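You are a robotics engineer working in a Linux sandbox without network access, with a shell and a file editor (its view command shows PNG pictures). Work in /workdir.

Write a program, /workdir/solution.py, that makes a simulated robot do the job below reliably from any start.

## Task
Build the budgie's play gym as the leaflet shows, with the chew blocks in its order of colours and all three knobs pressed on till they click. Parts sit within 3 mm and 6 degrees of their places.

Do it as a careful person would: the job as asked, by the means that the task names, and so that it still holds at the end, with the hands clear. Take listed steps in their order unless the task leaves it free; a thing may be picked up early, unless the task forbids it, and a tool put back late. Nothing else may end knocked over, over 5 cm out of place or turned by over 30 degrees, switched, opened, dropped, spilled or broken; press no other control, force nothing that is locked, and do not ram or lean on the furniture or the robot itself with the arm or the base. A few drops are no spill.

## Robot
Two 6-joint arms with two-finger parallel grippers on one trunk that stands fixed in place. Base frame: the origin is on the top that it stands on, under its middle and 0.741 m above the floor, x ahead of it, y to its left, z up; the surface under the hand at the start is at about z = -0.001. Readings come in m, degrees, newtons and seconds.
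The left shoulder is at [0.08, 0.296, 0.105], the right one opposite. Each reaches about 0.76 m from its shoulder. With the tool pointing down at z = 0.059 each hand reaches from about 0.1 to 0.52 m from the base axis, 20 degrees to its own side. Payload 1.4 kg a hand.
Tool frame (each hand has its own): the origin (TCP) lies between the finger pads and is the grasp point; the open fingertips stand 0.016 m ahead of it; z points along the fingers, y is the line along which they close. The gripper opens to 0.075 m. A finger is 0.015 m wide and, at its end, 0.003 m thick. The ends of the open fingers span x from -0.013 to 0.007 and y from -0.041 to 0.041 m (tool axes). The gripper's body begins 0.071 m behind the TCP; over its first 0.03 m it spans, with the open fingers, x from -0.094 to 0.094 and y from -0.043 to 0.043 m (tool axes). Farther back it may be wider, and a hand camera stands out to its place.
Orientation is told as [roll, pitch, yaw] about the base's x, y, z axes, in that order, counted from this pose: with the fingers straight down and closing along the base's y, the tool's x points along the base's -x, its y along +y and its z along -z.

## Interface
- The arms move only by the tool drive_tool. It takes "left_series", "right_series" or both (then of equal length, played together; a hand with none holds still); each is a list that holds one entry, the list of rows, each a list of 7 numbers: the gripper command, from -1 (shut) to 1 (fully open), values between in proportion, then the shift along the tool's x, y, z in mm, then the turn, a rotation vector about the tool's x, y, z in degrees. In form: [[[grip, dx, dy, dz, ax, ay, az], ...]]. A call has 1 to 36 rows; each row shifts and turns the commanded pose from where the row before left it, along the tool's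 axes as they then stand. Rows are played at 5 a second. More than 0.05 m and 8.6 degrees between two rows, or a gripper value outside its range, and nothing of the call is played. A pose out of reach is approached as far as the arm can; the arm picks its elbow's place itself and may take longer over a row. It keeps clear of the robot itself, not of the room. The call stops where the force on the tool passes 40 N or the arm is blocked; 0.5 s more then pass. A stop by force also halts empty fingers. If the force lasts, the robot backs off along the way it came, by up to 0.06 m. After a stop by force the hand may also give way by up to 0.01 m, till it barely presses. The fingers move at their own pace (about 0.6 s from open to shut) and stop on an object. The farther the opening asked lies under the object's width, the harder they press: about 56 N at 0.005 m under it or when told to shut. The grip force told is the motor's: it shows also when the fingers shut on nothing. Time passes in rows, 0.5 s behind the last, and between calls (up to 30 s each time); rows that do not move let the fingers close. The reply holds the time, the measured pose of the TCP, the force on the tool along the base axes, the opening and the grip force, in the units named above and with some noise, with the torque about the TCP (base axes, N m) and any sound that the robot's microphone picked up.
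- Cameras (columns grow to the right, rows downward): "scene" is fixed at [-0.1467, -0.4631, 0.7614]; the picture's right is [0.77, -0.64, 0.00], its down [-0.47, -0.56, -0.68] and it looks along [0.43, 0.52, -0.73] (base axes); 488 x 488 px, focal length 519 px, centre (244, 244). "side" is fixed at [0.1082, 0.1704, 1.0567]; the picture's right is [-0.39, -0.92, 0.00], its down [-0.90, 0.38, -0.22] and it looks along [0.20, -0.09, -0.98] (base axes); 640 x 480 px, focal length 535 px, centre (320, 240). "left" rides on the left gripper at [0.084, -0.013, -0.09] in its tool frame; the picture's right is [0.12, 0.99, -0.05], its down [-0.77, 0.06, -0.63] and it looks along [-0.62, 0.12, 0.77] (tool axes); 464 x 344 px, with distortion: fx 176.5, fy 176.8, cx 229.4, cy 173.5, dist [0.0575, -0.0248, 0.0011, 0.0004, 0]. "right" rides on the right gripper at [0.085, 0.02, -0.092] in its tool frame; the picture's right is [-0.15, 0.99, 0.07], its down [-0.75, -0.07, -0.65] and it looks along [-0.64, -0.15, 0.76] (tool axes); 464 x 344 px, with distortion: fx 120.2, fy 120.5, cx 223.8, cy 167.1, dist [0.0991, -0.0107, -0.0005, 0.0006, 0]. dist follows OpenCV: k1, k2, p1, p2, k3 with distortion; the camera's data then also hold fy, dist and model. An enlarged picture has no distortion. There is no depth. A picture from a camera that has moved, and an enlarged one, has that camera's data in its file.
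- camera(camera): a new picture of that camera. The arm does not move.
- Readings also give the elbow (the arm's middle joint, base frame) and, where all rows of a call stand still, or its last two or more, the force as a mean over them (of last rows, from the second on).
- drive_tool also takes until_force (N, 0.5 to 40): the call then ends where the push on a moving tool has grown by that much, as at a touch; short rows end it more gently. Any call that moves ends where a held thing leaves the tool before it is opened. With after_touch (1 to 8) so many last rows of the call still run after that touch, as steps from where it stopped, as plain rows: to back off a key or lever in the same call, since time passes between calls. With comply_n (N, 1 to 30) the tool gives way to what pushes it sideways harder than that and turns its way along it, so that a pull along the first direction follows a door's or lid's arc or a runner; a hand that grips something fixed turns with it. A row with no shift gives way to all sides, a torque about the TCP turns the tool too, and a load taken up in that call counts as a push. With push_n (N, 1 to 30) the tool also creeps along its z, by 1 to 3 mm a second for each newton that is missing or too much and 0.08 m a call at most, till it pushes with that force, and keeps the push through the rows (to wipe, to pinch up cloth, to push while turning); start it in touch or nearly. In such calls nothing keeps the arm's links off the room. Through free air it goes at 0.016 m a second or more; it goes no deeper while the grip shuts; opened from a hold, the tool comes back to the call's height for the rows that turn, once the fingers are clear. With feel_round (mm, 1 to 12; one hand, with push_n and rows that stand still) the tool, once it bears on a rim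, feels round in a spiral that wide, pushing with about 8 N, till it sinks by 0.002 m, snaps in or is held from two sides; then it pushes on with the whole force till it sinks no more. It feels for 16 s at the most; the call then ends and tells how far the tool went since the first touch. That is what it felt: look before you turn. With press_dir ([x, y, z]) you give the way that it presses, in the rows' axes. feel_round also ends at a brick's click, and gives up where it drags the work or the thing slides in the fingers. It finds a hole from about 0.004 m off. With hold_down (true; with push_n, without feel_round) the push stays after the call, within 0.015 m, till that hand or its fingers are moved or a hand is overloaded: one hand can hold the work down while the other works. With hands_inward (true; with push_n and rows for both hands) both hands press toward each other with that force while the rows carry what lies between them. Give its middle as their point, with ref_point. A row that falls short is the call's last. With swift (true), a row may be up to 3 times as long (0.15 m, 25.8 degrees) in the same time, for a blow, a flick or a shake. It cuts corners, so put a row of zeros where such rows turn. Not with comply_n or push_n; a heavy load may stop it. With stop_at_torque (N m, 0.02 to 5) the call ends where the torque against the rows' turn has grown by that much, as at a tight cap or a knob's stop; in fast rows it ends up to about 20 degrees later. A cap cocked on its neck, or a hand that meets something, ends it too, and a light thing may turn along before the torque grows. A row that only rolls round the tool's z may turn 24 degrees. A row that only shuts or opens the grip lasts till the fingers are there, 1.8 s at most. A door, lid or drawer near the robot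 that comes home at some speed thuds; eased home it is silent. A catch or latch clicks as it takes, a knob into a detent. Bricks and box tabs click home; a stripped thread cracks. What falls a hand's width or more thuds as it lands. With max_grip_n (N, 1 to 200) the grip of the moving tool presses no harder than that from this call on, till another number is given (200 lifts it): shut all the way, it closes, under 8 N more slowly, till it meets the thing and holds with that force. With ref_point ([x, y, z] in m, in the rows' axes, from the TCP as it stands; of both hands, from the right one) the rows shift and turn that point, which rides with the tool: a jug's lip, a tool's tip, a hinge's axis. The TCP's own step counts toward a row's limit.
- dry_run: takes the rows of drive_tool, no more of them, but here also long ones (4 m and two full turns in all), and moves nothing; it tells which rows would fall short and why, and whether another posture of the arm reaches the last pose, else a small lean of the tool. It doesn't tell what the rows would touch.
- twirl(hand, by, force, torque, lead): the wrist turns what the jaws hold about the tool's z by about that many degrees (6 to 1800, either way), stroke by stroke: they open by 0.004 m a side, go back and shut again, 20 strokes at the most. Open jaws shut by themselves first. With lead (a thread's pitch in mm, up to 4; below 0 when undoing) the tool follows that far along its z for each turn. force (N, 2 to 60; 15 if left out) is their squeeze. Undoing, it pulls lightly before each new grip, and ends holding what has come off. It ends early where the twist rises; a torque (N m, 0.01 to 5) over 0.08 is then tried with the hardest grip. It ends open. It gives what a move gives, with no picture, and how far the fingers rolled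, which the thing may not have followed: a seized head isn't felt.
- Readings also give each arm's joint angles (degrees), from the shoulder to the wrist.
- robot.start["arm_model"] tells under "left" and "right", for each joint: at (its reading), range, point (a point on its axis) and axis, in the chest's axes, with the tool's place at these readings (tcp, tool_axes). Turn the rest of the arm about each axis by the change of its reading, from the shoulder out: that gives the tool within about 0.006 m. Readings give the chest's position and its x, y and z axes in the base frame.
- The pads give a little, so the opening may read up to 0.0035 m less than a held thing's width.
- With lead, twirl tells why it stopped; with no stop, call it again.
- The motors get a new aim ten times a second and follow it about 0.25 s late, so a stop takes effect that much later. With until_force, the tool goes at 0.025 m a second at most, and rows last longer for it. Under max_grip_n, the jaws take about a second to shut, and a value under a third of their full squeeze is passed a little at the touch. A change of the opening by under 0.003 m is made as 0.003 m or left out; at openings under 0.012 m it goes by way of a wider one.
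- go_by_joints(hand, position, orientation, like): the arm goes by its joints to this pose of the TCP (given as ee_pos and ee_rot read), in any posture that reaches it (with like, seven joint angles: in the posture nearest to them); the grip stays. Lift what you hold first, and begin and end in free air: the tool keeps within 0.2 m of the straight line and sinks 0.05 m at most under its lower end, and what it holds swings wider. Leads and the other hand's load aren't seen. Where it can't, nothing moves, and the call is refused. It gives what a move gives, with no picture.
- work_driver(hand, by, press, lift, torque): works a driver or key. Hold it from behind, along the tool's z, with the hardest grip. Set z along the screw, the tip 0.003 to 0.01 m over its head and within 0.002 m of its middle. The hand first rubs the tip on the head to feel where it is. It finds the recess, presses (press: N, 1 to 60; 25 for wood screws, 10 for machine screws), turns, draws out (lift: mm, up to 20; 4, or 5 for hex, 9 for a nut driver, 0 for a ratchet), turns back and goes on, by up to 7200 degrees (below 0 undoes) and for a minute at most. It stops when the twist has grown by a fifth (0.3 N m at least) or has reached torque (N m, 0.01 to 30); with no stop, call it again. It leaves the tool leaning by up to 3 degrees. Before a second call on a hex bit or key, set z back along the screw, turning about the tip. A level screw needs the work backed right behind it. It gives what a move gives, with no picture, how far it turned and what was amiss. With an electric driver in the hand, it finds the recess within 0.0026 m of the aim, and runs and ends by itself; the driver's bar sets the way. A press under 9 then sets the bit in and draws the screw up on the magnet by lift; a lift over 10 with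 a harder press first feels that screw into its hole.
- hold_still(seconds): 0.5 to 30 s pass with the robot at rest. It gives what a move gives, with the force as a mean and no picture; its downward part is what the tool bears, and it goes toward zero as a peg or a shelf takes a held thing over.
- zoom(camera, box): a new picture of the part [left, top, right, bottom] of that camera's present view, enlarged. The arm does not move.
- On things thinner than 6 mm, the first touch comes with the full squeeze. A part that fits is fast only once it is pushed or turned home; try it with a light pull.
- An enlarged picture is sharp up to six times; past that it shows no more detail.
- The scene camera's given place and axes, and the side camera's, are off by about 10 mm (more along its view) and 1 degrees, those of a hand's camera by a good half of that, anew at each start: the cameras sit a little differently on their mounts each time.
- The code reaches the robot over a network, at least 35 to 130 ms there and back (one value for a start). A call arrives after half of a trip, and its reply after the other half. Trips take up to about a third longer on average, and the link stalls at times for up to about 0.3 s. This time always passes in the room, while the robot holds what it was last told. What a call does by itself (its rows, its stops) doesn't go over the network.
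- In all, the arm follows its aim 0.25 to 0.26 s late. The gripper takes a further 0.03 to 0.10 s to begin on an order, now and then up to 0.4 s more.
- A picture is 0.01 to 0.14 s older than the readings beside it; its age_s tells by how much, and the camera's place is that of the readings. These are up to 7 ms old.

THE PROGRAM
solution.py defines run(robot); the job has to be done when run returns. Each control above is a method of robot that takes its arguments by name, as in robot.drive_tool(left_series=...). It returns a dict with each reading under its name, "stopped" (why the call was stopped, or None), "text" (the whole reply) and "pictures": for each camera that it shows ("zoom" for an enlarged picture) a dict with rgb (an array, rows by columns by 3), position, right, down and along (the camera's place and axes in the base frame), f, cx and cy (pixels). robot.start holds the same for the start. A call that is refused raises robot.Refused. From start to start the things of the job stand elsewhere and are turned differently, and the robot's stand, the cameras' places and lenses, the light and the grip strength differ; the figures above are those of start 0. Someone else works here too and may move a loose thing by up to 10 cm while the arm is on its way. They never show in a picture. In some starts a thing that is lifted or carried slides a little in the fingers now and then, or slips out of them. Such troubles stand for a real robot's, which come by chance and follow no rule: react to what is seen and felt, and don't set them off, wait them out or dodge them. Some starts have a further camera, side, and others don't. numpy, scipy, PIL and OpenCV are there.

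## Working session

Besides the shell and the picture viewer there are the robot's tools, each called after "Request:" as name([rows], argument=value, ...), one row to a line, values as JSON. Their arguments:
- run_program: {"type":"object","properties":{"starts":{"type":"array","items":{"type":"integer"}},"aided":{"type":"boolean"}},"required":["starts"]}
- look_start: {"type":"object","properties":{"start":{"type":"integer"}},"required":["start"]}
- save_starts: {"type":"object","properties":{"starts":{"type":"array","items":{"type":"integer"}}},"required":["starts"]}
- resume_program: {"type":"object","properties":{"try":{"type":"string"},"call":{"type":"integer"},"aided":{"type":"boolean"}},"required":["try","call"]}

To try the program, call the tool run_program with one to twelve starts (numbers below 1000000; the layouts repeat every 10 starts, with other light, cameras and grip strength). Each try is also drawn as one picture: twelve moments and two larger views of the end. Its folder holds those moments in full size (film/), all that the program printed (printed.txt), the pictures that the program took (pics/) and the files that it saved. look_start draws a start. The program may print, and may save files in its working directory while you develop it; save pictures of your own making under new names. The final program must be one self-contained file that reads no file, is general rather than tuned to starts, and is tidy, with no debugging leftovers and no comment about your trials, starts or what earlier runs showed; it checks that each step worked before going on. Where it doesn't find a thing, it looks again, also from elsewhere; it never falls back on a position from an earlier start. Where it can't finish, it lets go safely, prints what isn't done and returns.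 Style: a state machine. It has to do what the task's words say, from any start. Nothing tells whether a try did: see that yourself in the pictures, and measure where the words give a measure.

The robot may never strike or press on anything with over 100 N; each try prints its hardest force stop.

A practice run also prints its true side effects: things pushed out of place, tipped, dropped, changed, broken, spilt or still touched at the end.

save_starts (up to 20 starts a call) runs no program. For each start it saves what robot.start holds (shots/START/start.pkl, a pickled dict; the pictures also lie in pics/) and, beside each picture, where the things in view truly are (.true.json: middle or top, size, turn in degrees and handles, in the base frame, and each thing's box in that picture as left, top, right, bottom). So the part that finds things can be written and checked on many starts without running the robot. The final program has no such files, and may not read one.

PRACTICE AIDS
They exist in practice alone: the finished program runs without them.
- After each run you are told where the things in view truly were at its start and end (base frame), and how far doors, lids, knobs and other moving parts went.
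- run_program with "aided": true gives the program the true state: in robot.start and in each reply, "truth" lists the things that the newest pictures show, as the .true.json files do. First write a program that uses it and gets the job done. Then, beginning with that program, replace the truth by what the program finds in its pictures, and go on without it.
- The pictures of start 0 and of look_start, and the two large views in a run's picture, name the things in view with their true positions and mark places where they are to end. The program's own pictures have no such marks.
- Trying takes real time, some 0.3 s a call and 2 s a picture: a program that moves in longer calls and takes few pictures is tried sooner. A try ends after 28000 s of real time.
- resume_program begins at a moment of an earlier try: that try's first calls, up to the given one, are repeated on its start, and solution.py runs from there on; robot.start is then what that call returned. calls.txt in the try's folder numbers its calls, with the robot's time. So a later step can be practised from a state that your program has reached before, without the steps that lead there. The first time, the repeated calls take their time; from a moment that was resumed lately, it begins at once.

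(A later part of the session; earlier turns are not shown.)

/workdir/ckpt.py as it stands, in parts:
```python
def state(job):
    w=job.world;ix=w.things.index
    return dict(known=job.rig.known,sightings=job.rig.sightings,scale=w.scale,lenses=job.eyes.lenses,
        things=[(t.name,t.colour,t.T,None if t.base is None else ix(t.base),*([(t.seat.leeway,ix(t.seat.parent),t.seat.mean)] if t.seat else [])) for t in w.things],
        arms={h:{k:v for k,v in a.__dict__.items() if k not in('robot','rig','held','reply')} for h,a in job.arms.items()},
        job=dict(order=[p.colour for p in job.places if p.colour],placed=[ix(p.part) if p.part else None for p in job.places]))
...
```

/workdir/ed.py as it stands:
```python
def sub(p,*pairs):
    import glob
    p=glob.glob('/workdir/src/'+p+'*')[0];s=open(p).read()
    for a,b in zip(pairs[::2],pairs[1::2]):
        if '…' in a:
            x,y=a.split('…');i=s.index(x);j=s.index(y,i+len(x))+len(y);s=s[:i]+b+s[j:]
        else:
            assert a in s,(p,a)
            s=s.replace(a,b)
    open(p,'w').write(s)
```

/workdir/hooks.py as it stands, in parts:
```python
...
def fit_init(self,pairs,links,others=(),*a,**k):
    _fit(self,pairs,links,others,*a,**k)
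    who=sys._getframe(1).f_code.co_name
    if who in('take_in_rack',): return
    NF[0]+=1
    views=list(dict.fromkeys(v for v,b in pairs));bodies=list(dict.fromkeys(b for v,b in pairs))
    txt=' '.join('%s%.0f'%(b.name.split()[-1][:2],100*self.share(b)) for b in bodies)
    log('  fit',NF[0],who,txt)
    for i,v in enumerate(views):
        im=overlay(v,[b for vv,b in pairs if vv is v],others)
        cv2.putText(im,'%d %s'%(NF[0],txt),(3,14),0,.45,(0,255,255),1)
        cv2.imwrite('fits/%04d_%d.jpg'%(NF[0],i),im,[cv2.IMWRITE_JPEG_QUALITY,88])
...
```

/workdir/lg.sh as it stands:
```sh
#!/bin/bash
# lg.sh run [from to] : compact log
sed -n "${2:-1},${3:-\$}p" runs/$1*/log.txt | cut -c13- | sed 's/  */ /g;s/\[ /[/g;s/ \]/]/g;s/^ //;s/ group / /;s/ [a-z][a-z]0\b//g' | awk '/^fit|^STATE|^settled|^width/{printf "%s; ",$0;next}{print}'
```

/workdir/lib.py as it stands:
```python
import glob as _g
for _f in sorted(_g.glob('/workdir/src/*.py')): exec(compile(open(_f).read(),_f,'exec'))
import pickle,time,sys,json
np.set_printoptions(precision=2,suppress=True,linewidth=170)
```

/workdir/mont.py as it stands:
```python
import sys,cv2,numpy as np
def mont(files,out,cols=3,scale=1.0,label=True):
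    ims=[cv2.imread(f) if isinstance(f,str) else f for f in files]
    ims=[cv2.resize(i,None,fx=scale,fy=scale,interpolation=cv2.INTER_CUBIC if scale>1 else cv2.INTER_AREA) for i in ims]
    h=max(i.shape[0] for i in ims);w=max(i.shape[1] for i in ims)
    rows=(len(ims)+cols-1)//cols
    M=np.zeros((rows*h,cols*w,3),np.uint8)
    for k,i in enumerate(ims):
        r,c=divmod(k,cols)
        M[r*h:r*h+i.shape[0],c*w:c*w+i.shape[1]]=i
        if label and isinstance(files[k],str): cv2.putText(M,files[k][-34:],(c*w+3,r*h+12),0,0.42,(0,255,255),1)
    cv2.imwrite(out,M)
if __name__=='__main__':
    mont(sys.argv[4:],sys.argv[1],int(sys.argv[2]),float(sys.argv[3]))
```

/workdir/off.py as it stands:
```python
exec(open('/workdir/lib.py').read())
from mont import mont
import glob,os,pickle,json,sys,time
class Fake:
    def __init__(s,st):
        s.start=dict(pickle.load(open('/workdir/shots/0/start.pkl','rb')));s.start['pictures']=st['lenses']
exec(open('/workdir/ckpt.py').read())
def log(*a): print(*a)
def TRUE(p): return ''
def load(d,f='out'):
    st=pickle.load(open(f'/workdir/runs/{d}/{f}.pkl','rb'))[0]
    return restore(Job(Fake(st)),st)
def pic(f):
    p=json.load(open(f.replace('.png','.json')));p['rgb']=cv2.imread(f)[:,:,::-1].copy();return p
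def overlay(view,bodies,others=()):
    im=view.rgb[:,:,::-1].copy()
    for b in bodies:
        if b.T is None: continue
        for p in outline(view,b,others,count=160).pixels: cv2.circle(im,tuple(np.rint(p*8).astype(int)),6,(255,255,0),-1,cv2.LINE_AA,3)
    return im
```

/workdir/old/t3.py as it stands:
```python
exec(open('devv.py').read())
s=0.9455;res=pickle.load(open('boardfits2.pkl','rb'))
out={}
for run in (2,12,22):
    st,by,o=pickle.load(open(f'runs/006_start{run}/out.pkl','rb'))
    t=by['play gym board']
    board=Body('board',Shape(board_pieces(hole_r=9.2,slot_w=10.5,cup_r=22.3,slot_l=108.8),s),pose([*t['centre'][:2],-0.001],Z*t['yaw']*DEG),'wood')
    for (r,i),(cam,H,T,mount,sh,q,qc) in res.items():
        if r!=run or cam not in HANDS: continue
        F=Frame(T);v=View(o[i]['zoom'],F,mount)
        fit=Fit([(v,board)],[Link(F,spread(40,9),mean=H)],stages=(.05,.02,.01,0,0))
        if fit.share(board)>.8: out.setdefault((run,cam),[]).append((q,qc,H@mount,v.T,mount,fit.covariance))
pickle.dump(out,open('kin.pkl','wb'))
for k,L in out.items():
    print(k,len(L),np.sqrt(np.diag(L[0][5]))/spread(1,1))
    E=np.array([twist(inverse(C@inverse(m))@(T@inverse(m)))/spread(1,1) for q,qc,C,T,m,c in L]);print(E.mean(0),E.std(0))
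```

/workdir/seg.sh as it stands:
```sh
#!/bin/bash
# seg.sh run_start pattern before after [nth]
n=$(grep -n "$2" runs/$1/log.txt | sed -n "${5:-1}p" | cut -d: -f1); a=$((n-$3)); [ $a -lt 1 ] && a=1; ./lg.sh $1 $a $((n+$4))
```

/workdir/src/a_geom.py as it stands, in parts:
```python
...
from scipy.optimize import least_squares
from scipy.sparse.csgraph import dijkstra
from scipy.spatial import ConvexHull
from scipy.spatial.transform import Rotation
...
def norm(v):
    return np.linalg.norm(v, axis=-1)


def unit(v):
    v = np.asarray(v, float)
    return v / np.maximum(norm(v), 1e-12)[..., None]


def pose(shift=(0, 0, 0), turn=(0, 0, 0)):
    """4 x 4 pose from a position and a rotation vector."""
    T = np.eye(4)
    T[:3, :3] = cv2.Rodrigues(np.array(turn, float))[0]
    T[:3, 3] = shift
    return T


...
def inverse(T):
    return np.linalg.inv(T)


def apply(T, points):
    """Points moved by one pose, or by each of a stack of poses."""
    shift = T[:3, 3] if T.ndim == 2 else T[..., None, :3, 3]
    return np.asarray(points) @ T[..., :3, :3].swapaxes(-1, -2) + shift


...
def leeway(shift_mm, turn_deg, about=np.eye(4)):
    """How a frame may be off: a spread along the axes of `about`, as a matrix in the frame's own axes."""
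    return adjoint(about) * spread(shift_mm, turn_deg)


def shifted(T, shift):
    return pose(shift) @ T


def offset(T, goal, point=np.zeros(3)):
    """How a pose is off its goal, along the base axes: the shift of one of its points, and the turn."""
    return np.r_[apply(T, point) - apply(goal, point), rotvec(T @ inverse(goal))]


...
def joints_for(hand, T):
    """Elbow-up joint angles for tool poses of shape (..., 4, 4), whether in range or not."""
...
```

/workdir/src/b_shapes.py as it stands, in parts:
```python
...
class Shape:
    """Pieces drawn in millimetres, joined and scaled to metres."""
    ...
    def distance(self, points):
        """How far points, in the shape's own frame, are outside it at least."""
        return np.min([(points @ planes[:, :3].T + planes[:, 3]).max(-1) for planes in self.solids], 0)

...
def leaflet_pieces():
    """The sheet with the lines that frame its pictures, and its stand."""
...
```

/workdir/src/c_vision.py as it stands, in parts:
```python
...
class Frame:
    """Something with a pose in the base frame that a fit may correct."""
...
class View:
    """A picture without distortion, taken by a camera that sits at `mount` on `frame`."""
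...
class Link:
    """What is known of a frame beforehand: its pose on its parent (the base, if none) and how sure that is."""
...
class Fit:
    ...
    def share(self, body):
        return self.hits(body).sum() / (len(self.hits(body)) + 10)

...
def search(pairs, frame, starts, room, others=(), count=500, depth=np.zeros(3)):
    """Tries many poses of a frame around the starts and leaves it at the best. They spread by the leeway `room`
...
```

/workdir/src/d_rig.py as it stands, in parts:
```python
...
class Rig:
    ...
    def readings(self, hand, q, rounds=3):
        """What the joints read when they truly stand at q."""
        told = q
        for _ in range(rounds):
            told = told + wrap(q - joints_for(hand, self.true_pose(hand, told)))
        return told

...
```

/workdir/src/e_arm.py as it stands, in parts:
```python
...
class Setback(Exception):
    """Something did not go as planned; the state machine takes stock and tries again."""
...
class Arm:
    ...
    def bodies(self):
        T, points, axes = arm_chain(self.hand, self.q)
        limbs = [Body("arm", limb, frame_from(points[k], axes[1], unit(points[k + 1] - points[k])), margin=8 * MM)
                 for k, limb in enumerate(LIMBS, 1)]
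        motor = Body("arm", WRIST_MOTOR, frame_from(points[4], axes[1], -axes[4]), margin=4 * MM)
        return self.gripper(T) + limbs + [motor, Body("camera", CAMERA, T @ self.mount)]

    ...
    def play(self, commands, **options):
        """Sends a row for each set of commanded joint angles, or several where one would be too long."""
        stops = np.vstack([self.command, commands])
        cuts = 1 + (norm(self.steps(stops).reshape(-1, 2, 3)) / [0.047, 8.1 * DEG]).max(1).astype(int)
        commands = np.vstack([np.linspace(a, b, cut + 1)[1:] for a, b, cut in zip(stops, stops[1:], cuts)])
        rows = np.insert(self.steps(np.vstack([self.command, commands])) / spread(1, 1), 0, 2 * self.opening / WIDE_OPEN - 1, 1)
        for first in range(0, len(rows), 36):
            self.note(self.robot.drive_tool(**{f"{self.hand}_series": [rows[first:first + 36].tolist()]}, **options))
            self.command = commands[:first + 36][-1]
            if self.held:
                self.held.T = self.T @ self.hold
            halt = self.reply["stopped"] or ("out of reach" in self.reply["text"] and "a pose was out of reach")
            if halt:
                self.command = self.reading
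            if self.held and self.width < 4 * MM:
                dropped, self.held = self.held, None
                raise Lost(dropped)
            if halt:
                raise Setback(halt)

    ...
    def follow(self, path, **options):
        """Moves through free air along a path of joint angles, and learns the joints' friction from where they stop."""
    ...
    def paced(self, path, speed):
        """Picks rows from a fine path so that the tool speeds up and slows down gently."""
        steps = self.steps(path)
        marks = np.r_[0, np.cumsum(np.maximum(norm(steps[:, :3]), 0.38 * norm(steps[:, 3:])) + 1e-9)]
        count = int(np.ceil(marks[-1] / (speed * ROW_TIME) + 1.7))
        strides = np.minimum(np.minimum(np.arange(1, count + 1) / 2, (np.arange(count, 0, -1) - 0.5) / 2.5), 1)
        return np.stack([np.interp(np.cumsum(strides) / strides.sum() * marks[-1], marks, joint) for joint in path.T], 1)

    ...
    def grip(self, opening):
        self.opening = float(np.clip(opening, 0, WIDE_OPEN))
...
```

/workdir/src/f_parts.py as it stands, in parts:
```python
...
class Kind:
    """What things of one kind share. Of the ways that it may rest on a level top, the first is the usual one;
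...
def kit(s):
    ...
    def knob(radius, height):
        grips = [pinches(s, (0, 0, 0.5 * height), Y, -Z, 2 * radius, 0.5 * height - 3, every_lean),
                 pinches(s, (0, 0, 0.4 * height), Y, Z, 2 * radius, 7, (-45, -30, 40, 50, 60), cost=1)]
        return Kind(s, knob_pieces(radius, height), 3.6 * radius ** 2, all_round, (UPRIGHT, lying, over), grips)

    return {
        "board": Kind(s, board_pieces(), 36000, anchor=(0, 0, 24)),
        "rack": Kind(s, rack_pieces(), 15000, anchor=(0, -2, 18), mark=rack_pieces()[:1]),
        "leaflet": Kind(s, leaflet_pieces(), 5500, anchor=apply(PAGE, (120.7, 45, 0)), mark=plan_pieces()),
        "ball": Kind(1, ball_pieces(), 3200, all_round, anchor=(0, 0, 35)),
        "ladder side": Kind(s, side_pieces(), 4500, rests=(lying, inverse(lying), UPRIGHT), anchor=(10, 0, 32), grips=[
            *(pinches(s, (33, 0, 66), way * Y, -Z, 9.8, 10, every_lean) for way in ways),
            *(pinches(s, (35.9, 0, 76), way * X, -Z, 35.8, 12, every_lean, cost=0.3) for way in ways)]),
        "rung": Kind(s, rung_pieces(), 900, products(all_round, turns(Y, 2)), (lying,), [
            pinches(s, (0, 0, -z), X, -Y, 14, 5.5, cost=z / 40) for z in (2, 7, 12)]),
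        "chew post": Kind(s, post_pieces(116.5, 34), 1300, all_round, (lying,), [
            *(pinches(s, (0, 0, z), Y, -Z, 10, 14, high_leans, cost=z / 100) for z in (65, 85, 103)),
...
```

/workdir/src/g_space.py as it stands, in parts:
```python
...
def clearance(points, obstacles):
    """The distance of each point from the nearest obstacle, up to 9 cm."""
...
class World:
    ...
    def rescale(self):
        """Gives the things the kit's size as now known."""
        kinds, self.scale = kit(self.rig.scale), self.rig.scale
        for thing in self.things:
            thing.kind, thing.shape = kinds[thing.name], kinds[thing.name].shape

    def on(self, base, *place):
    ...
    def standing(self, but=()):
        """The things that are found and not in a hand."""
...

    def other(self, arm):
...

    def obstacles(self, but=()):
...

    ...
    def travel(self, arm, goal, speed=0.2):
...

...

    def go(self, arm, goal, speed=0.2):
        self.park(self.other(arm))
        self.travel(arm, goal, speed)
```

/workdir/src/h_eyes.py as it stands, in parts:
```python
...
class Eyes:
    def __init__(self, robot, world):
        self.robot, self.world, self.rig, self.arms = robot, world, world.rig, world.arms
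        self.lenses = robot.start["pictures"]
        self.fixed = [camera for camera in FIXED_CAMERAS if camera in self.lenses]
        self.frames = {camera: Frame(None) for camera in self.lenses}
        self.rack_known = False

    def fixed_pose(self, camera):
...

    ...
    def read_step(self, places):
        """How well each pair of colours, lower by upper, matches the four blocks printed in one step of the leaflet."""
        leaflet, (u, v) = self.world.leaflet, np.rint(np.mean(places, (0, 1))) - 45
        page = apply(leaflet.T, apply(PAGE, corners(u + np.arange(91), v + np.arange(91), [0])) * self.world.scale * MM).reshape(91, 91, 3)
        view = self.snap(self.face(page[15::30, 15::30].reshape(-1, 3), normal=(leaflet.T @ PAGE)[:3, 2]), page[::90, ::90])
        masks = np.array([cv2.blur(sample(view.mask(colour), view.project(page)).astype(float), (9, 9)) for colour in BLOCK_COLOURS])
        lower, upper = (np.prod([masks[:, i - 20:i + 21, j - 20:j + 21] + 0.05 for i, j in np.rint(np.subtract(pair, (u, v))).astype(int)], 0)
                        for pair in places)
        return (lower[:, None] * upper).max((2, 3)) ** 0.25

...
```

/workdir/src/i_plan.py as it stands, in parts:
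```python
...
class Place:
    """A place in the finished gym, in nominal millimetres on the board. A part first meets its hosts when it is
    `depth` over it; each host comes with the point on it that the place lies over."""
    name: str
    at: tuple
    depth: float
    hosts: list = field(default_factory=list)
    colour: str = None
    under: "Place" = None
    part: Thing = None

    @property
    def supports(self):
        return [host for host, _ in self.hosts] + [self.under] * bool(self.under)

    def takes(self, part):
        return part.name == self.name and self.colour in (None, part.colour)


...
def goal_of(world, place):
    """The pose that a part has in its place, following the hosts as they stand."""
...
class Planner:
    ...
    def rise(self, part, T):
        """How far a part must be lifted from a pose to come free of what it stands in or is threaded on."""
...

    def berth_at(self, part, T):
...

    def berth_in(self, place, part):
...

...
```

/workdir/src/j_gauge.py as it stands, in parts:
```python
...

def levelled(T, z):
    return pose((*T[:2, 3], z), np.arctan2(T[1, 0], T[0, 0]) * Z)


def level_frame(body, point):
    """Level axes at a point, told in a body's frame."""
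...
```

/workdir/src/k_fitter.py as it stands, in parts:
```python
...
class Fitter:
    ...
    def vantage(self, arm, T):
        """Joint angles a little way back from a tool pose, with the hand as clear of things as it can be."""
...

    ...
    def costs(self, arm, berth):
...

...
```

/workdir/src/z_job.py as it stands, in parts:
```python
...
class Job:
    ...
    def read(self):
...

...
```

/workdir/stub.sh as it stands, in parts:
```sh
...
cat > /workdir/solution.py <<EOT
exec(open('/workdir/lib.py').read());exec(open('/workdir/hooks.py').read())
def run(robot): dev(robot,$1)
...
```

```bash
cd /workdir && cat > t2.py <<'EOF'
exec(open('off.py').read())
ims=[]
for d in ['016_start%d'%n for n in range(130,140)]+['025_start%d'%n for n in (140,141,142,144,146,147)]:
    f='out' if d[:3]=='016' else sorted(glob.glob('runs/%s/ck*.pkl'%d))[0].split('/')[-1][:-4]
    j=load(d,f);w=j.world;L=w.leaflet;T0=L.T
    cams=[c for c in j.eyes.fixed if c in j.rig.sightings]
    if not cams: continue
    views=[View(j.eyes.lenses[c],Frame(j.eyes.fixed_pose(c))) for c in cams]
    res=[]
    for s in np.arange(.9,1.11,.01):
        L.shape=Shape(leaflet_pieces(),s);L.T=levelled(T0,j.rig.table)
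        pairs=[(v,L) for v in views]
        search(pairs,L,[L.T],leeway((8,8,0),(0,0,2)),count=200)
        ft=Fit(pairs,[Link(L,leeway((5,5,1),(.3,.3,2)))],(),(0.3,.1,0));res.append((round(ft.share(L),2),round(s,2)))
    print(d,cams,round(w.scale,3),[tuple(map(float,r)) for r in sorted(res)[::-1][:3]])
EOF
python3 t2.py
```

```text
016_start130 ['scene'] 1.02 [(0.96, 1.02), (0.96, 1.01), (0.96, 0.99)]
016_start131 ['scene'] 0.938 [(0.87, 0.96), (0.85, 0.98), (0.85, 0.97)]
016_start132 ['side'] 0.948 [(0.89, 1.07), (0.89, 1.06), (0.87, 1.05)]
016_start133 ['scene'] 1.058 [(0.88, 1.07), (0.87, 1.09), (0.87, 1.06)]
016_start134 ['scene'] 1.003 [(0.94, 0.99), (0.94, 0.98), (0.93, 0.97)]
016_start135 ['scene', 'side'] 0.947 [(0.93, 1.02), (0.92, 1.01), (0.91, 1.03)]
016_start136 ['scene'] 1.026 [(0.88, 0.94), (0.85, 0.96), (0.85, 0.95)]
016_start137 ['scene'] 0.988 [(0.92, 1.07), (0.91, 1.06), (0.9, 1.05)]
016_start138 ['side'] 0.972 [(0.86, 0.97), (0.85, 0.98), (0.84, 0.96)]
025_start140 ['scene'] 1.019 [(0.9, 0.99), (0.9, 0.93), (0.89, 1.06)]
025_start141 ['scene', 'side'] 0.941 [(0.89, 0.96), (0.87, 0.98), (0.87, 0.97)]
025_start142 ['scene'] 0.945 [(0.92, 1.07), (0.91, 1.06), (0.9, 1.05)]
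025_start144 ['scene', 'side'] 1.0 [(0.93, 0.97), (0.92, 0.98), (0.89, 0.99)]
025_start146 ['scene'] 1.028 [(0.89, 0.94), (0.87, 0.95), (0.87, 0.93)]
025_start147 ['scene', 'side'] 0.99 [(0.9, 1.06), (0.87, 1.07), (0.84, 1.08)]
```

```bash
cd /workdir && cat > e1.py <<'EOF'
from ed import sub
sub('h','''        """Makes sure that the whole sheet…            leaflet.T = None
''','''        """Finds the sheet's size, and makes sure that it stands where one of its pictures was found."""
        leaflet, others, eye, best = self.world.leaflet, self.world.standing(), view.T[:3, 3], (0.6, None, 1.0)
        found, room = levelled(leaflet.T, self.rig.table), leeway((2, 2, 1), (0.3, 0.3, 3), pose(leaflet.kind.anchor))
        ray = apply(leaflet.T, leaflet.kind.anchor) - eye
        for size in np.arange(0.9, 1.11, 0.02) if -unit(ray) @ (found @ PAGE)[:3, 2] > 0.35 else ():
            leaflet.shape, anchor = Shape(leaflet_pieces(), size), apply(found, size * leaflet.kind.anchor)
            on_ray = eye + ray * (anchor[2] - eye[2]) / ray[2]
            search([(view, leaflet)], leaflet, [shifted(found, on_ray - anchor)], room, others, 200)
            share = Fit([(view, leaflet)], [Link(leaflet, 2 * room)], others, (0.2, 0.1, 0)).share(leaflet)
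            best = max(best, (share, leaflet.T, size), key=lambda entry: entry[0])
        _, leaflet.T, self.page_size = best
        leaflet.shape = Shape(leaflet_pieces(), self.page_size)
''','[0])) * self.world.scale * MM).reshape(91','[0])) * self.page_size * MM).reshape(91','self.rack_known = False','self.rack_known, self.page_size = False, 1.0')
sub('f','"leaflet": Kind(s,','"leaflet": Kind(1,')
sub('g','''        for thing in self.things:
            thing.kind, thing.shape =''','''        for thing in self.things:
            if thing is not self.leaflet or thing.T is None:
                thing.kind, thing.shape =''')
sub('j','''def levelled(T, z):
    return pose((*T[:2, 3], z), np.arctan2(T[1, 0], T[0, 0]) * Z)


''','')
sub('a','''def offset(T''','''def levelled(T, z):
    return pose((*T[:2, 3], z), np.arctan2(T[1, 0], T[0, 0]) * Z)


def offset(T''')
s=open('hooks.py').read().replace("if who in('take_in_rack',): return","if who in('take_in_rack','take_in_leaflet'): return")
open('hooks.py','w').write(s)
EOF
python3 e1.py; ./seg.sh 025_start142 "SETBACK the board" 14 10;  grep -h "JUMP play" runs/025_start142/log.txt; echo; ./seg.sh 025_start145 "SETBACK" 6 1; echo; ./seg.sh 025_start146 "PLACE" 0 40; echo;  ./seg.sh 025_start140 "SETBACK" 6 0
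```

```text
seen [0.46 -1.06 82.5 0.83 -0.83 -0.32] T[-3. -3. 4.] 17
miss 1.04
entered [-0.4 -0.73 -5.71 -0.85 0.52 0.08]
JUMP play gym board [247. 53. 13.] -> [254. 63. 13.] 0 [array([213., 393., 302.]), array([229., -61., 135.])]
JUMP ladder side [223. 129. 61.] -> [228. 139. 56.] 0 [array([213., 393., 302.]), array([229., -61., 135.])]
JUMP ladder side [271. 99. 59.] -> [277. 110. 56.] 0 [array([213., 393., 302.]), array([229., -61., 135.])]
JUMP ladder rung [264. 143. 46.] -> [270. 153. 44.] 90 [array([213., 393., 302.]), array([229., -61., 135.])]
JUMP ladder rung [248. 114. 70.] -> [253. 124. 67.] 90 [array([213., 393., 302.]), array([229., -61., 135.])]
JUMP ladder rung [229. 85. 89.] -> [235. 95. 89.] 90 [array([213., 393., 302.]), array([229., -61., 135.])]
JUMP chew post [235. -50. 64.] -> [247. -33. 64.] 9 [array([213., 393., 302.]), array([229., -61., 135.])]
JUMP treat cup [167. 0. 37.] -> [175. 9. 32.] 0 [array([213., 393., 302.]), array([229., -61., 135.])]
down [19.98 28.68 62.37 10.42 -7.76 -0.08]
pushed [21.69 30.59 60.94 10.72 -8.04 -0.25]
fit 161 bo46 si29 si28 ru37 ru36 ru41 po34 cu17 bl14; SETBACK the board is not where it was
STATE RECOVER ; JUMP blue chew block [251. -27. 122.] -> [253. -24. 153.] 10 [array([213., 393., 302.]), array([251., -32., 128.])]
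JUMP blue chew block [231. -53. 151.] -> [221. -390. 290.] 16 [array([213., 393., 302.]), array([251., -31., 159.])]
fit 162 bo71 si60 si51 ru63 ru62 ru58 po49 cu80; fit 163 bo69 si54 si44 ru55 ru50 ru52 po58 cu65; STATE SURVEY ; STATE FIT ; JUMP blue chew block [236. -51. 148.] -> [244. -40. 153.] 5 [array([215., 390., 300.]), array([215., -389., 300.])]
fit 164 hold bl20; fit 165 hold bl86;  521  688.0 JUMP play gym board [247.  53.  13.] -> [254.  63.  13.] 0 [array([213., 393., 302.]), array([229., -61., 135.])]

fit 131 bo88 si66; sits 0.66 [0.05 0.36 -0.04 -0.32 0.02 0.02] T[0. 0. 0.] 0
STATE CHOOSE ck180; PLACE ladder side left 6.8 
STATE PICK ; fit 132 ra88 si46 po78 po91 po85; SETBACK the rack is not where it was
STATE RECOVER ; 
PLACE ladder side left 5.2 stopover
STATE PICK ; fit 139 ra90 si76 si66 po92 po93 po85; moved [0.97 -1.07 -1.7 -0.25 0.32 0.11]
fit 140 ra90 si73 si78 po76 po90 po84; moved [-0.73 -0.98 -0.11 0.24 -0.26 -0.2]
settled [-0.37 0. 0.09 -0.02 -0.1 0.02]; width 9.5 of 10.1; fit 141 hold si84; hold [0.21 0.07 -0.22 -0.28 0.04 0.13]
STATE SET_DOWN ; JUMP ladder side [332. 68. 76.] -> [271. 195. 66.] 0 [array([331., 91., 109.]), array([215., -392., 310.])]
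fit 142 hold si79; fit 143 hold si79; fit 144 hold si79; fit 145 hold si79; hold [0.31 -0.01 -0.13 0.04 -0.29 -0.05]
JUMP ladder side [271. 195. 66.] -> [273. 195. 37.] 0 [array([237., 181., 98.]), array([215., -392., 310.])]
STATE CHOOSE ck183; PLACE ladder side right 1.5 
STATE PICK ; fit 146 loose si57; SETBACK the ladder side is not where it was
STATE RECOVER ; STATE SURVEY ; fit 147 identify ma34; fit 148 identify ma7; fit 149 identify ma9; fit 150 identify ma27; fit 151 identify ma19; fit 152 identify ma9; fit 153 identify ma39; fit 154 identify ma73; fit 155 identify ma37; fit 156 identify ma16; fit 157 identify ma16; fit 158 identify ma17; fit 159 identify ma24; fit 160 identify ma28; fit 161 identify ma31; fit 162 identify ma21; 
STATE CHOOSE ck254; PLACE rung right 2.8 
STATE PICK ; JUMP ladder rung [162. 4. 6.] -> [114. 44. 7.] 90 [array([216., 389., 292.]), array([217., -391., 304.])]
JUMP ladder rung [114. 44. 7.] -> [83. 57. 7.] 90 [array([216., 389., 292.]), array([175., 1., 62.])]
fit 116 loose; SETBACK the rung is not where it was
```

```bash
cd /workdir && ./seg.sh 025_start142 "SETBACK the board" 34 -14 | grep -v JUMP; python3 - <<'EOF'
from mont import mont
import glob
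f=lambda s,n: sorted(glob.glob('runs/025_start%d/fits/%04d_*.jpg'%(s,n)))
mont(f(145,132)+f(146,146)+f(142,160),'v/a.png',3,0.9,False)
EOF
```

```text
fit 152 hold bl80; fit 153 hold bl80; hold [-2.76 -0.14 6.31 0.05 12.22 -0.03]
fit 154 hold bl80; hold [0.19 0. -0.31 0.06 -0. -0.03]
fit 155 bo95 si56 si57 ru71 ru63 ru70 po82 cu93 bl52; seen [-0.12 1.42 97.9 0.04 -0.02 0.29] T[-4. -4. 4.] 16
fit 156 bo93 si60 si58 ru33 ru51 ru77 po79 cu95 bl56; seen [0.88 -0.93 82.05 0.85 -0.3 -0.57] T[-4. -3. 4.] 16
miss 1.25
fit 157 bo93 si60 si52 ru38 ru63 ru77 po80 cu95 bl52; seen [0.88 -0.52 82.49 0.89 -0.88 -0.3] T[-4. -4. 4.] 17
miss 1.22
fit 158 bo93 si60 si53 ru41 ru60 ru74 po80 cu93 bl53; seen [0.81 -0.61 82.5 0.87 -0.85 -0.3] T[-4. -4. 4.] 17
miss 1.16
fit 159 bo94 si59 si55 ru42 ru61 ru75 po80 cu94 bl53; seen [0.57 -0.93 82.52 0.86 -0.86 -0.31] T[-3. -3. 4.] 17
miss 1.05
fit 160 bo93 si62 si56 ru39 ru64 ru75 po80 cu94 bl53; seen [0.46 -1.06 82.5 0.83 -0.83 -0.32] T[-3. -3. 4.] 17
```

View /workdir/v/a.png

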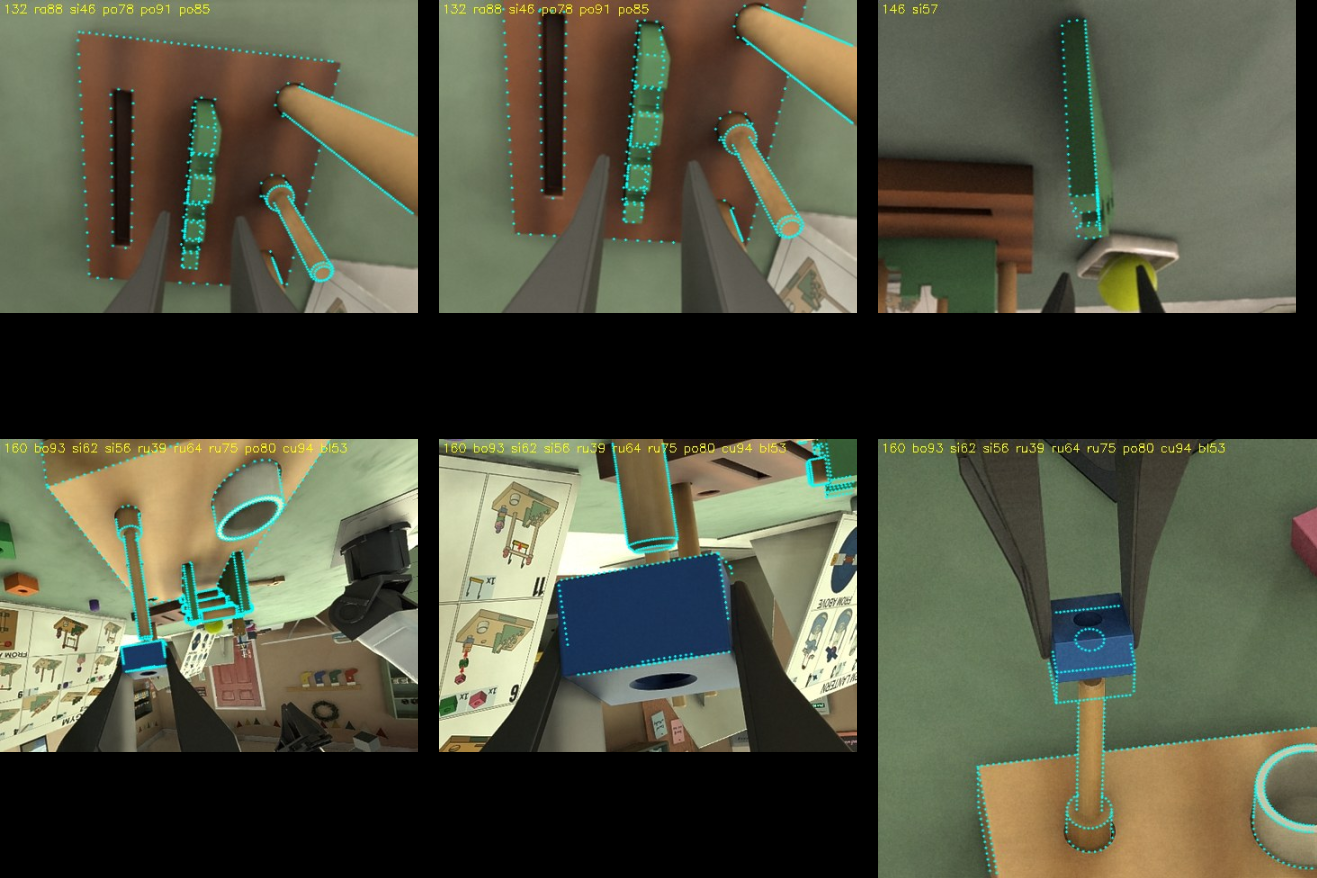

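```bash
cd /workdir && cat plantest.py; ./seg.sh 025_start143 "SETBACK" 9 0 | grep -v JUMP;  ./seg.sh 025_start142 "fit 152 " 9 0 | grep -v JUMP; cat > shares.py <<'EOF'
import re,sys,glob,collections,numpy as np
S=collections.defaultdict(list)
for f in glob.glob('runs/%s*/log.txt'%sys.argv[1]):
    L=open(f).read().split('\n');name=None
    for a,b in zip(L,L[1:]):
        if 'SETBACK' in a and 'FIT' in st: break
        if 'STATE' in a: st=a
        if 'PLACE' in a: name=' '.join(a.split()[3:5]).replace(' left','').replace(' right','')
        if ' group ' in a and ' seen ' in b: S[name].append(int(re.findall(r'\d+',a)[-1]))
for k,v in S.items(): print(k,len(v),np.percentile(v,[0,5,25,50]))
EOF
python3 shares.py 025; grep -h " hold \[" runs/025*/log.txt | python3 -c "
import sys,re,numpy as np
for l in sys.stdin:
    v=np.array(l.split('[')[1].split(']')[0].split(),float)
    if abs(v[:3]).max()>3 or abs(v[3:]).max()>3: print(l.split()[0],v.round(1).tolist(),end='; ')"
```

```text
from off import *
import sys,time,pickle
np.set_printoptions(precision=1,suppress=True,linewidth=170)
for n in sys.argv[1:]:
    job=load(n if '_' in n else '016_start'+n);w=job.world;P=Planner(w);print('==',n)
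    places=leaflet_places(job.order);out=[]
    for pl in places:
        t=time.process_time()
        cands=[p for p in w.parts if pl.takes(p) and p.base is not w.board]
        if all(p.T is None for p in cands): part=cands[0];txt='unknown'
        else:
            txt=''
            for hop in range(3):
                plan=min((P.plan(p,P.berth_in(pl,p),0) for p in cands if p.T is not None),key=lambda p:p.cost);part=plan.part
                tool=part.T@inverse(plan.hold)
                txt+='%s %.1f t%.0f'%(plan.arm.hand[0],plan.cost,np.arccos(-.99999*tool[2,2])/DEG)
                if plan.stopover is None: break
                txt+=' VIA ';part.T=plan.stopover;part.base=None
            b=P.berth_in(pl,part);c=P.rate(plan.arm,part,b,plan.hold[None],np.array([plan.grip.width]),RELEASE_SLACK)[0];k=c.argmin()
            tool=b.ways[k,0]@inverse(plan.hold)
            txt+='>%.1f t%.0f'%(c[k],np.arccos(-.99999*tool[2,2])/DEG)+(' way%d'%k if pl.name=='swing' else '')
        part.T=goal_of(w,pl);part.base=w.board;pl.part=part
        out.append('%s: %s (%.0fs)'%(pl.name.split()[-1] if 'knob' not in pl.name else pl.name[0]+'knob',txt,time.process_time()-t))
    print(' | '.join(out))
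fit 181 hold po73; fit 182 hold po73; fit 183 hold po73; fit 184 hold po73; hold [-0.51 -0.05 -0.64 0.14 0.18 -0.11]
STATE FIT ; SETBACK there is no clear way for the arm
fit 146 hold bl75; fit 147 hold bl75; fit 148 hold bl75; fit 149 hold bl75; hold [-1.17 -0.08 -0.68 0.02 2.83 -0.09]
fit 150 hold bl76; fit 151 hold bl75; fit 152 hold bl80; 
ladder side 63 [63. 68. 77. 80.]
rung 98 [57.   68.85 78.   81.  ]
chew post 36 [69.   76.75 78.   80.  ]
cup 27 [81.  81.  89.5 92. ]
block 87 [52.  53.9 81.  86. ]
purple knob 26 [82.   85.25 88.   89.  ]
481 [-2.8, -0.1, 6.3, 0.0, 12.2, -0.0]; 541 [-1.4, 0.4, -7.8, -0.0, 4.0, 0.1]; 735 [2.5, 0.3, 2.4, -0.1, -17.4, 0.0]; 155 [6.8, 0.0, 8.5, 0.0, -7.4, 0.1]; 
```

```bash
cd /workdir && cat > plantest.py <<'EOF'
exec(open('off.py').read())
np.set_printoptions(precision=1,suppress=True,linewidth=170)
def first(d): return sorted(glob.glob('runs/%s/ck*.pkl'%d),key=lambda f:int(f.split('ck')[-1][:-4]))[0].split('/')[-1][:-4]
def getjob(n): return load('016_start'+n) if '_' not in n else load(n,first(n))
def setq(arm,q):
    arm.reading=arm.command=arm.rig.readings(arm.hand,q)
    if arm.held: arm.held.T=arm.T@arm.hold
Arm.follow=lambda s,path,**k:setq(s,path[-1])
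def sim(n,verbose=True):
    job=getjob(n);w=job.world;P=job.planner;F=job.fitter;out=[]
    def go(arm,q,tag):
        try: w.go(arm,q);return ''
        except Setback: 
            FAIL.append((job,arm,arm.q,q,state(job),arm.held,arm.hold));setq(arm,q);return ' NOWAY-'+tag
    for pl in job.places:
        t=time.process_time()
        cands=[p for p in w.parts if pl.takes(p) and p.base is not w.board];worst=0
        if all(p.T is None for p in cands): part=cands[0];txt='unknown'
        else:
            txt=''
            for hop in range(3):
                plan=min((P.plan(p,P.berth_in(pl,p),0) for p in cands if p.T is not None),key=lambda p:p.cost);part=plan.part;arm=plan.arm
                tool=part.T@inverse(plan.hold);worst=max(worst,plan.cost)
                txt+='%s %.1f t%.0f'%(arm.hand[0],plan.cost,np.arccos(-.99999*tool[2,2])/DEG)
                if not np.isfinite(plan.cost): break
                arm.width=plan.grip.width+PICK_SLACK;txt+=go(arm,F.vantage(arm,tool),'pick')
                arm.width=plan.grip.width;r=P.rise(part,part.T);arm.held,arm.hold=part,plan.hold;part.base=part.seat=None
                setq(arm,joints_for(arm.hand,shifted(tool,(r-.004)*Z)))
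                b=P.berth_in(pl,part) if plan.stopover is None else P.berth_at(part,plan.stopover)
                c=F.costs(arm,b);k=c.argmin();txt+=go(arm,joints_for(arm.hand,b.ways[k,-1]@inverse(plan.hold)),'carry')
                tool=b.ways[k,0]@inverse(plan.hold);arm.held=None;part.T=b.ways[k,0];arm.opening=arm.width=arm.width+RELEASE_SLACK;setq(arm,F.vantage(arm,tool))
                txt+='>%.1f t%.0f'%(c[k],np.arccos(-.99999*tool[2,2])/DEG)+(' way%d'%k if pl.name=='swing' else '')
                if plan.stopover is None: break
                txt+=' VIA '
        part.T=goal_of(w,pl);part.base=w.board;pl.part=part
        if verbose or worst>6 or 'NOWAY' in txt or 'VIA' in txt: out.append('%s: %s (%.0fs)'%(pl.name.split()[-1] if 'knob' not in pl.name else pl.name[0]+'knob',txt,time.process_time()-t))
    print('==',n,' | '.join(out),flush=True)
FAIL=[]
if __name__=='__main__':
    for n in sys.argv[1:]: sim(n,False)
EOF
(python3 plantest.py 025_start14{0,1,2,3,4} > p1.txt &  python3 plantest.py 025_start14{5,6,7,8} 139 > p2.txt; wait); cat p1.txt p2.txt
```

```text
Still running in the background as job /tmp/bash_jobs.1000/e0e3e7d196fb (pid 6204).
```

```bash
cd /workdir && cat p1.txt p2.txt; top -bn1 | head -12; env | grep -i thread
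```

```text
== 025_start140 swing: r 10.9 t15>1.1 t15 way0 VIA l 5.7 t15 NOWAY-carry>4.5 t61 way2 (42s)
== 025_start141 beam: r 6.9 t18>0.9 t18 (4s) | swing: r 7.0 t30>4.9 t64 way2 (29s)
== 025_start142 swing: r 7.9 t30 NOWAY-carry>5.8 t64 way2 (32s)
== 025_start143 swing: r 7.0 t30 NOWAY-carry>5.3 t64 way2 (50s)
== 025_start145 side: l 6.7 t11>1.6 t11 (3s) | post: l 1.9 t30 NOWAY-carry>0.2 t30 (15s) | block: r 9.7 t45>1.3 t45 VIA l 2.4 t20>1.8 t20 (8s) | pknob: r 4.0 t30 NOWAY-pick NOWAY-carry>1.9 t30 (16s) | beam: l 11.2 t11 NOWAY-carry>1.6 t11 VIA l 2.7 t30>0.7 t30 (53s) | swing: r 11.6 t15>1.0 t15 way0 VIA l 5.8 t4>3.8 t70 way1 (45s)
== 025_start146 side: r 6.8 t45>0.2 t45 VIA r 2.7 t11>1.5 t11 (12s) | side: r 6.1 t11>2.4 t11 (3s) | block: l 6.0 t30>0.5 t30 VIA r 2.1 t20>1.7 t20 (7s) | beam: r 12.6 t39>1.6 t39 VIA r 2.8 t31>0.8 t31 (22s) | swing: r 5.0 t20 NOWAY-carry>3.3 t71 way6 (58s)
== 025_start147 block: l inf t34 (0s) | swing: r 11.7 t3>1.4 t4 way0 VIA l 6.2 t30>4.8 t64 way2 (52s)
top - 17:19:16 up  3:36,  0 users,  load average: 2.91, 2.53, 1.64
Tasks: 85 total, 3 running, 82 sleep, 0 d-sleep, 0 stopped, 0 zombie
%Cpu(s):100.0 us,  0.0 sy,  0.0 ni,  0.0 id,  0.0 wa,  0.0 hi,  0.0 si,  0.0 st 
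MiB Mem :   3984.7 total,   3109.3 free,    656.8 used,    466.1 buff/cache     
MiB Swap:      0.0 total,      0.0 free,      0.0 used.   3327.9 avail Mem 

  PID USER      PR  NI    VIRT    RES    SHR S  %CPU  %MEM     TIME+ COMMAND
 6209 agent     20   0  580948 214884  55480 R 131.0   5.3   9:57.24 python3.13
 6208 agent     20   0  571552 205228  55200 R  63.1   5.0   9:28.62 python3.13
    1 root      10 -10   65496  13452   9956 S   0.0   0.3   0:54.75 process_a+
    2 root      20   0       0      0      0 S   0.0   0.0   0:00.00 kthreadd
    3 root      20   0       0      0      0 S   0.0   0.0   0:00.00 pool_work+
```

```bash
cd /workdir && sed -i 's/under: "Place" = None/under: object = None/' src/i_plan.py && timeout 550 python3 t3.py | cut -c1-400
```

```text
== 025_start145 side: l 6.7 t11>1.6 t11 (3s) | post: l 1.9 t30 NOWAY-carry>0.2 t30 (16s) | block: r 9.7 t45>1.3 t45 VIA l 2.4 t20>1.8 t20 (8s) | pknob: r 4.0 t30 NOWAY-pick NOWAY-carry>1.9 t30 (17s) | beam: l 11.2 t11 NOWAY-carry>1.6 t11 VIA l 2.7 t30>0.7 t30 (31s) | swing: r 11.6 t15>1.0 t15 way0 VIA l 5.8 t4>3.8 t70 way1 (33s)
         16216526 function calls (16210775 primitive calls) in 146.968 seconds

   Ordered by: internal time
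   List reduced from 491 to 6 due to restriction <6>

   ncalls  tottime  percall  cumtime  percall filename:lineno(function)
  1016840   79.258    0.000   79.258    0.000 {method 'reduce' of 'numpy.ufunc' objects}
     8115   23.478    0.003  123.817    0.015 /workdir/src/g_space.py:17(clearance)
   293549   14.946    0.000   15.087    0.000 /workdir/src/a_geom.py:62(apply)
    68675    7.103    0.000   20.781    0.000 /workdir/src/b_shapes.py:103(distance)
     7989    2.489    0.000    7.838    0.001 /workdir/src/e_arm.py:60(balls)


chew post left [13.2 34.2 70.1 47.2 10.6 19.1] [-80.5 -25.9 130.5  50.7 -17.5 -33.2] [ 5.9 20.  32.5 48.4]
None right [80.8 13.  84.9 62.1  1.4  3.9] [ 12.5  50.8  53.6  47.1  -9.6 -17.2] [ 15.5   4.3 138.5  30. ]
purple knob right [ 13.   56.1  43.7  51.5  -9.4 -16.7] [81.   6.5 93.9 49.6  2.2  3.8] [  6.1  15.3  26.6 139.9]
beam left [ 62.7 -15.6 142.5  52.2  11.  -94.8] [-48.3  43.7  66.4  71.2  10.9 -83.4] [ 6.6 18.6 22.2 30. ]
```

```bash
cd /workdir && cat > e1.py <<'EOF'
from ed import sub
sub('a','from scipy.sparse.csgraph import dijkstra\n','')
sub('b','''        return np.min([(points @ planes[:, :3].T + planes[:, 3]).max(-1) for planes in self.solids], 0)''',
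'''        flat = points.reshape(-1, 3).T
        return np.min([(planes[:, :3] @ flat + planes[:, 3:]).max(0) for planes in self.solids], 0).reshape(points.shape[:-1])''')
sub('g','''def clearance(points…    return gaps
''','''def clearance(centres, obstacles, radii=0.0):
    """The gap between each ball or point and the nearest obstacle, up to 4 cm."""
    flat, radii = centres.reshape(-1, 3).T.copy(), np.broadcast_to(radii, centres.shape[:-1]).ravel()
    gaps, low, high = np.full(len(radii), 0.04), (flat - radii).min(1), (flat + radii).max(1)
    for body in obstacles:
        shape, middle = body.shape, body.middle
        if norm(np.clip(middle, low, high) - middle) < shape.radius + 0.05:
            local = body.T[:3, :3].T @ (flat - middle[:, None])
            near = np.flatnonzero((np.abs(local) - (shape.high - shape.middle + body.margin)[:, None]).max(0) - radii < gaps)
            if len(near):
                gaps[near] = np.minimum(gaps[near], shape.distance(local[:, near].T + shape.middle) - body.margin - radii[near])
    return gaps.reshape(centres.shape[:-1])
''','''        gaps = np.min([apart - 0.012…self.rig.table
''','''        gaps = np.minimum(np.min([apart - 0.012, from_foot, from_pole], 0) - radii, clearance(centres, obstacles, radii))
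        return gaps.min(1), (centres[..., 2] - radii).min(1) - self.rig.table
''','''    def route(self, arm, goal):…    def park(''','''    def travel(self, arm, goal):
        """Takes an arm to the goal's joint angles, the more slowly the nearer it passes to things."""
        if norm((arm.q - goal) * JOINT_REACH) > 0.012:
            route = Route(self, arm, goal)
            path = route.plan()
            arm.follow(arm.paced(path, np.clip(0.04 + 6 * route.gaps(path[1:]).min(0), 0.05, 0.2)))

    def park(''','''    def go(self, arm, goal, speed=0.2):
        self.park(self.other(arm))
        self.travel(arm, goal, speed)
''','''    def go(self, arm, goal):
        self.park(self.other(arm))
        self.travel(arm, goal)


class Route:
    """A way for an arm that keeps clear of everything, the more so away from its ends."""

    def __init__(self, world, arm, goal):
        self.world, self.arm, self.obstacles = world, arm, world.obstacles() + world.other(arm).bodies()
        self.ends, self.care = np.array([arm.q, goal]), 1.0
        self.end_gaps, self.least_room = self.gaps(self.ends), min(1.5 * DEG, *arm.room(self.ends) - 0.2 * DEG)

    def gaps(self, q):
        return np.array(self.world.gaps(self.arm, q, self.arm.width, self.obstacles, True))

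    def stretch(self, start, end):
        """As much of the straight way between two sets of joint angles as is clear, and whether that is all of it."""
        q = np.linspace(start, end, 3 + int(norm((end - start) * JOINT_REACH) / 0.006))
        away = norm((q[:, None] - self.ends) * JOINT_REACH)
        needed = (self.end_gaps[:, None] - 1.5 * MM + self.care * (0.25 * self.care * away + 2 * away ** 2)).min(2)
        clear = (self.gaps(q) >= np.minimum(needed, self.care ** 0.4 * np.array([[0.025], [0.08]]))).all(0)
        clear = np.logical_and.accumulate((clear & (self.arm.room(q) > self.least_room))[1:])
        return q[:1 + clear.sum()], clear[-1]

    def explore(self):
        """Grows branches from both ends, mostly upward, till two of them meet."""
        trees = [[end[None]] for end in self.ends]
        for step in range(400):
            side, width = step % 2, CHANCE.uniform(0.15, 1.2) ** 2
            centre = trees[side][CHANCE.integers(len(trees[side]))][-1]
            aim = centre + width * (CHANCE.normal(size=6) * 14 - [0, 14, 3, 0, 0, 0]) * DEG
            for tree in (trees[side], trees[1 - side]):
                branch = tree[norm((np.array([branch[-1] for branch in tree]) - aim) * JOINT_REACH).argmin()]
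                shoot, whole = self.stretch(branch[-1], aim)
                if not whole and len(shoot) < 4:
                    break
                tree.append(np.vstack([branch, shoot[1:None if whole else -2]]))
                aim = tree[-1][-1]
            else:
                if whole:
                    return np.vstack([trees[0][-1], trees[1][-1][::-1]])
        return None

    def plan(self):
        """A fine path of joint angles from one end to the other."""
        for self.care in (1.0, 0.45, 0.12):
            path, whole = self.stretch(*self.ends)
            if whole:
                return path
            if (path := self.explore()) is not None:
                for _ in range(60):
                    first, last = np.sort(CHANCE.integers(-2, len(path) + 2, 2)).clip(0, len(path) - 1)
                    short_cut, whole = self.stretch(path[first], path[last])
                    path = np.vstack([path[:first], short_cut, path[last + 1:]]) if whole and last > first + 3 else path
                return path
        raise Setback("there is no clear way for the arm")
''')
sub('e','''        """Picks rows from a fine path so that the tool speeds up and slows down gently."""…+ 1.7))''','''        """Picks rows from a fine path so that the tool starts and stops gently. The speed may differ from step to step."""
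        steps = self.steps(path)
        marks = np.r_[0, np.cumsum(np.maximum(norm(steps[:, :3]), 0.38 * norm(steps[:, 3:])) / speed + 1e-9)]
        count = int(np.ceil(marks[-1] / ROW_TIME + 1.7))''','''        stops = np.vstack([self.command, commands])''','''        stops = np.vstack([self.command, np.clip(commands, JOINT_LOW, JOINT_HIGH)])''')
s=open('plantest.py').read()
s=s.replace("def sim(n","_p=Route.plan\nRS=[]\ndef pl_(s):\n    t=time.time();p=_p(s);RS.append((s.care,time.time()-t,norm(np.diff(p,axis=0)*JOINT_REACH).sum()/norm((p[0]-p[-1])*JOINT_REACH)));return p\nRoute.plan=pl_\ndef sim(n").replace("    print('==',n,","    r=np.array(RS);RS.clear();print('==',n,[int((r[:,0]==c).sum()) for c in (1,.45,.12)],r[:,1:].mean(0),r[:,1:].max(0),")
open('plantest.py','w').write(s)
EOF
python3 e1.py; grep -n "travel(.*,.*,\|\.go(.*, .*, 0" src/*.py | grep -v "posture(" ; cat > pt.sh <<'EOF'
(timeout 560 python3 plantest.py 025_start14{0,1,2,3,4} > p1.txt 2>&1 &  timeout 560 python3 plantest.py 025_start14{5,6,7,8} 139 > p2.txt 2>&1; wait); cat p1.txt p2.txt
EOF
chmod +x pt.sh; ./pt.sh
```

```text
src/g_space.py:81:    def travel(self, arm, goal):
== 025_start140 [46, 0, 0] [0.1 1.1] [0.8 1.6] swing: r 10.5 t15>1.1 t15 way0 VIA l 5.3 t4>3.7 t70 way1 (2s)
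== 025_start141 [35, 1, 0] [0.3 1.1] [2.8 1.3] beam: r 6.9 t18>0.9 t18 (0s) | swing: r 7.0 t30>4.9 t64 way2 (4s)
== 025_start142 [43, 0, 0] [0.2 1.1] [0.9 1.7] swing: r 7.9 t30>5.8 t64 way2 (2s)
== 025_start143 [42, 0, 0] [0.2 1.1] [0.7 1.2] swing: r 7.0 t30>5.3 t64 way2 (1s)
== 025_start144 [45, 1, 0] [0.2 1.1] [3.  1.4] side: l 6.0 t20>1.2 t20 (0s) | beam: l 9.2 t20>0.8 t20 VIA l 4.0 t18>1.1 t18 (2s) | swing: r 12.3 t16>1.2 t15 way0 VIA l 4.4 t20>2.7 t71 way11 (5s)
== 025_start145 [47, 3, 0] [0.3 1.1] [2.  1.5] side: l 6.7 t11>1.6 t11 (0s) | block: r 8.5 t45>1.2 t45 VIA l 1.4 t38>0.7 t38 (1s) | beam: l 10.6 t11>1.2 t11 VIA l 2.5 t30>0.7 t30 (4s) | swing: r 11.8 t15>0.8 t15 way0 VIA l 6.1 t4>3.8 t70 way1 (3s)
== 025_start146 [40, 1, 0] [0.3 1.1] [4.3 2.1] side: l 4.9 t10>0.6 t10 VIA r 0.9 t30>0.4 t30 (1s) | side: r 7.7 t11>2.4 t11 (1s) | block: l 6.0 t30>0.4 t30 VIA r 2.2 t20>1.7 t20 (1s) | beam: r 12.7 t39>1.6 t39 VIA r 2.8 t31>0.8 t31 (1s)
== 025_start147 [43, 1, 0] [0.2 1.1] [1.4 1.4] block: l inf t34 (0s) | swing: r 11.0 t15>0.9 t15 way0 VIA l 6.0 t4>4.5 t60 way2 (3s)
== 025_start148 [40, 0, 0] [0.2 1.1] [0.4 1.3] swing: r 7.3 t30>5.9 t64 way2 (1s)
== 139 [44, 0, 0] [0.2 1.1] [0.5 1.8] block: r 5.2 t10>0.4 t10 VIA l 1.2 t38>0.7 t38 (1s) | swing: r 12.3 t3>1.8 t4 way0 VIA l 4.4 t4>2.9 t70 way1 (3s)
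```

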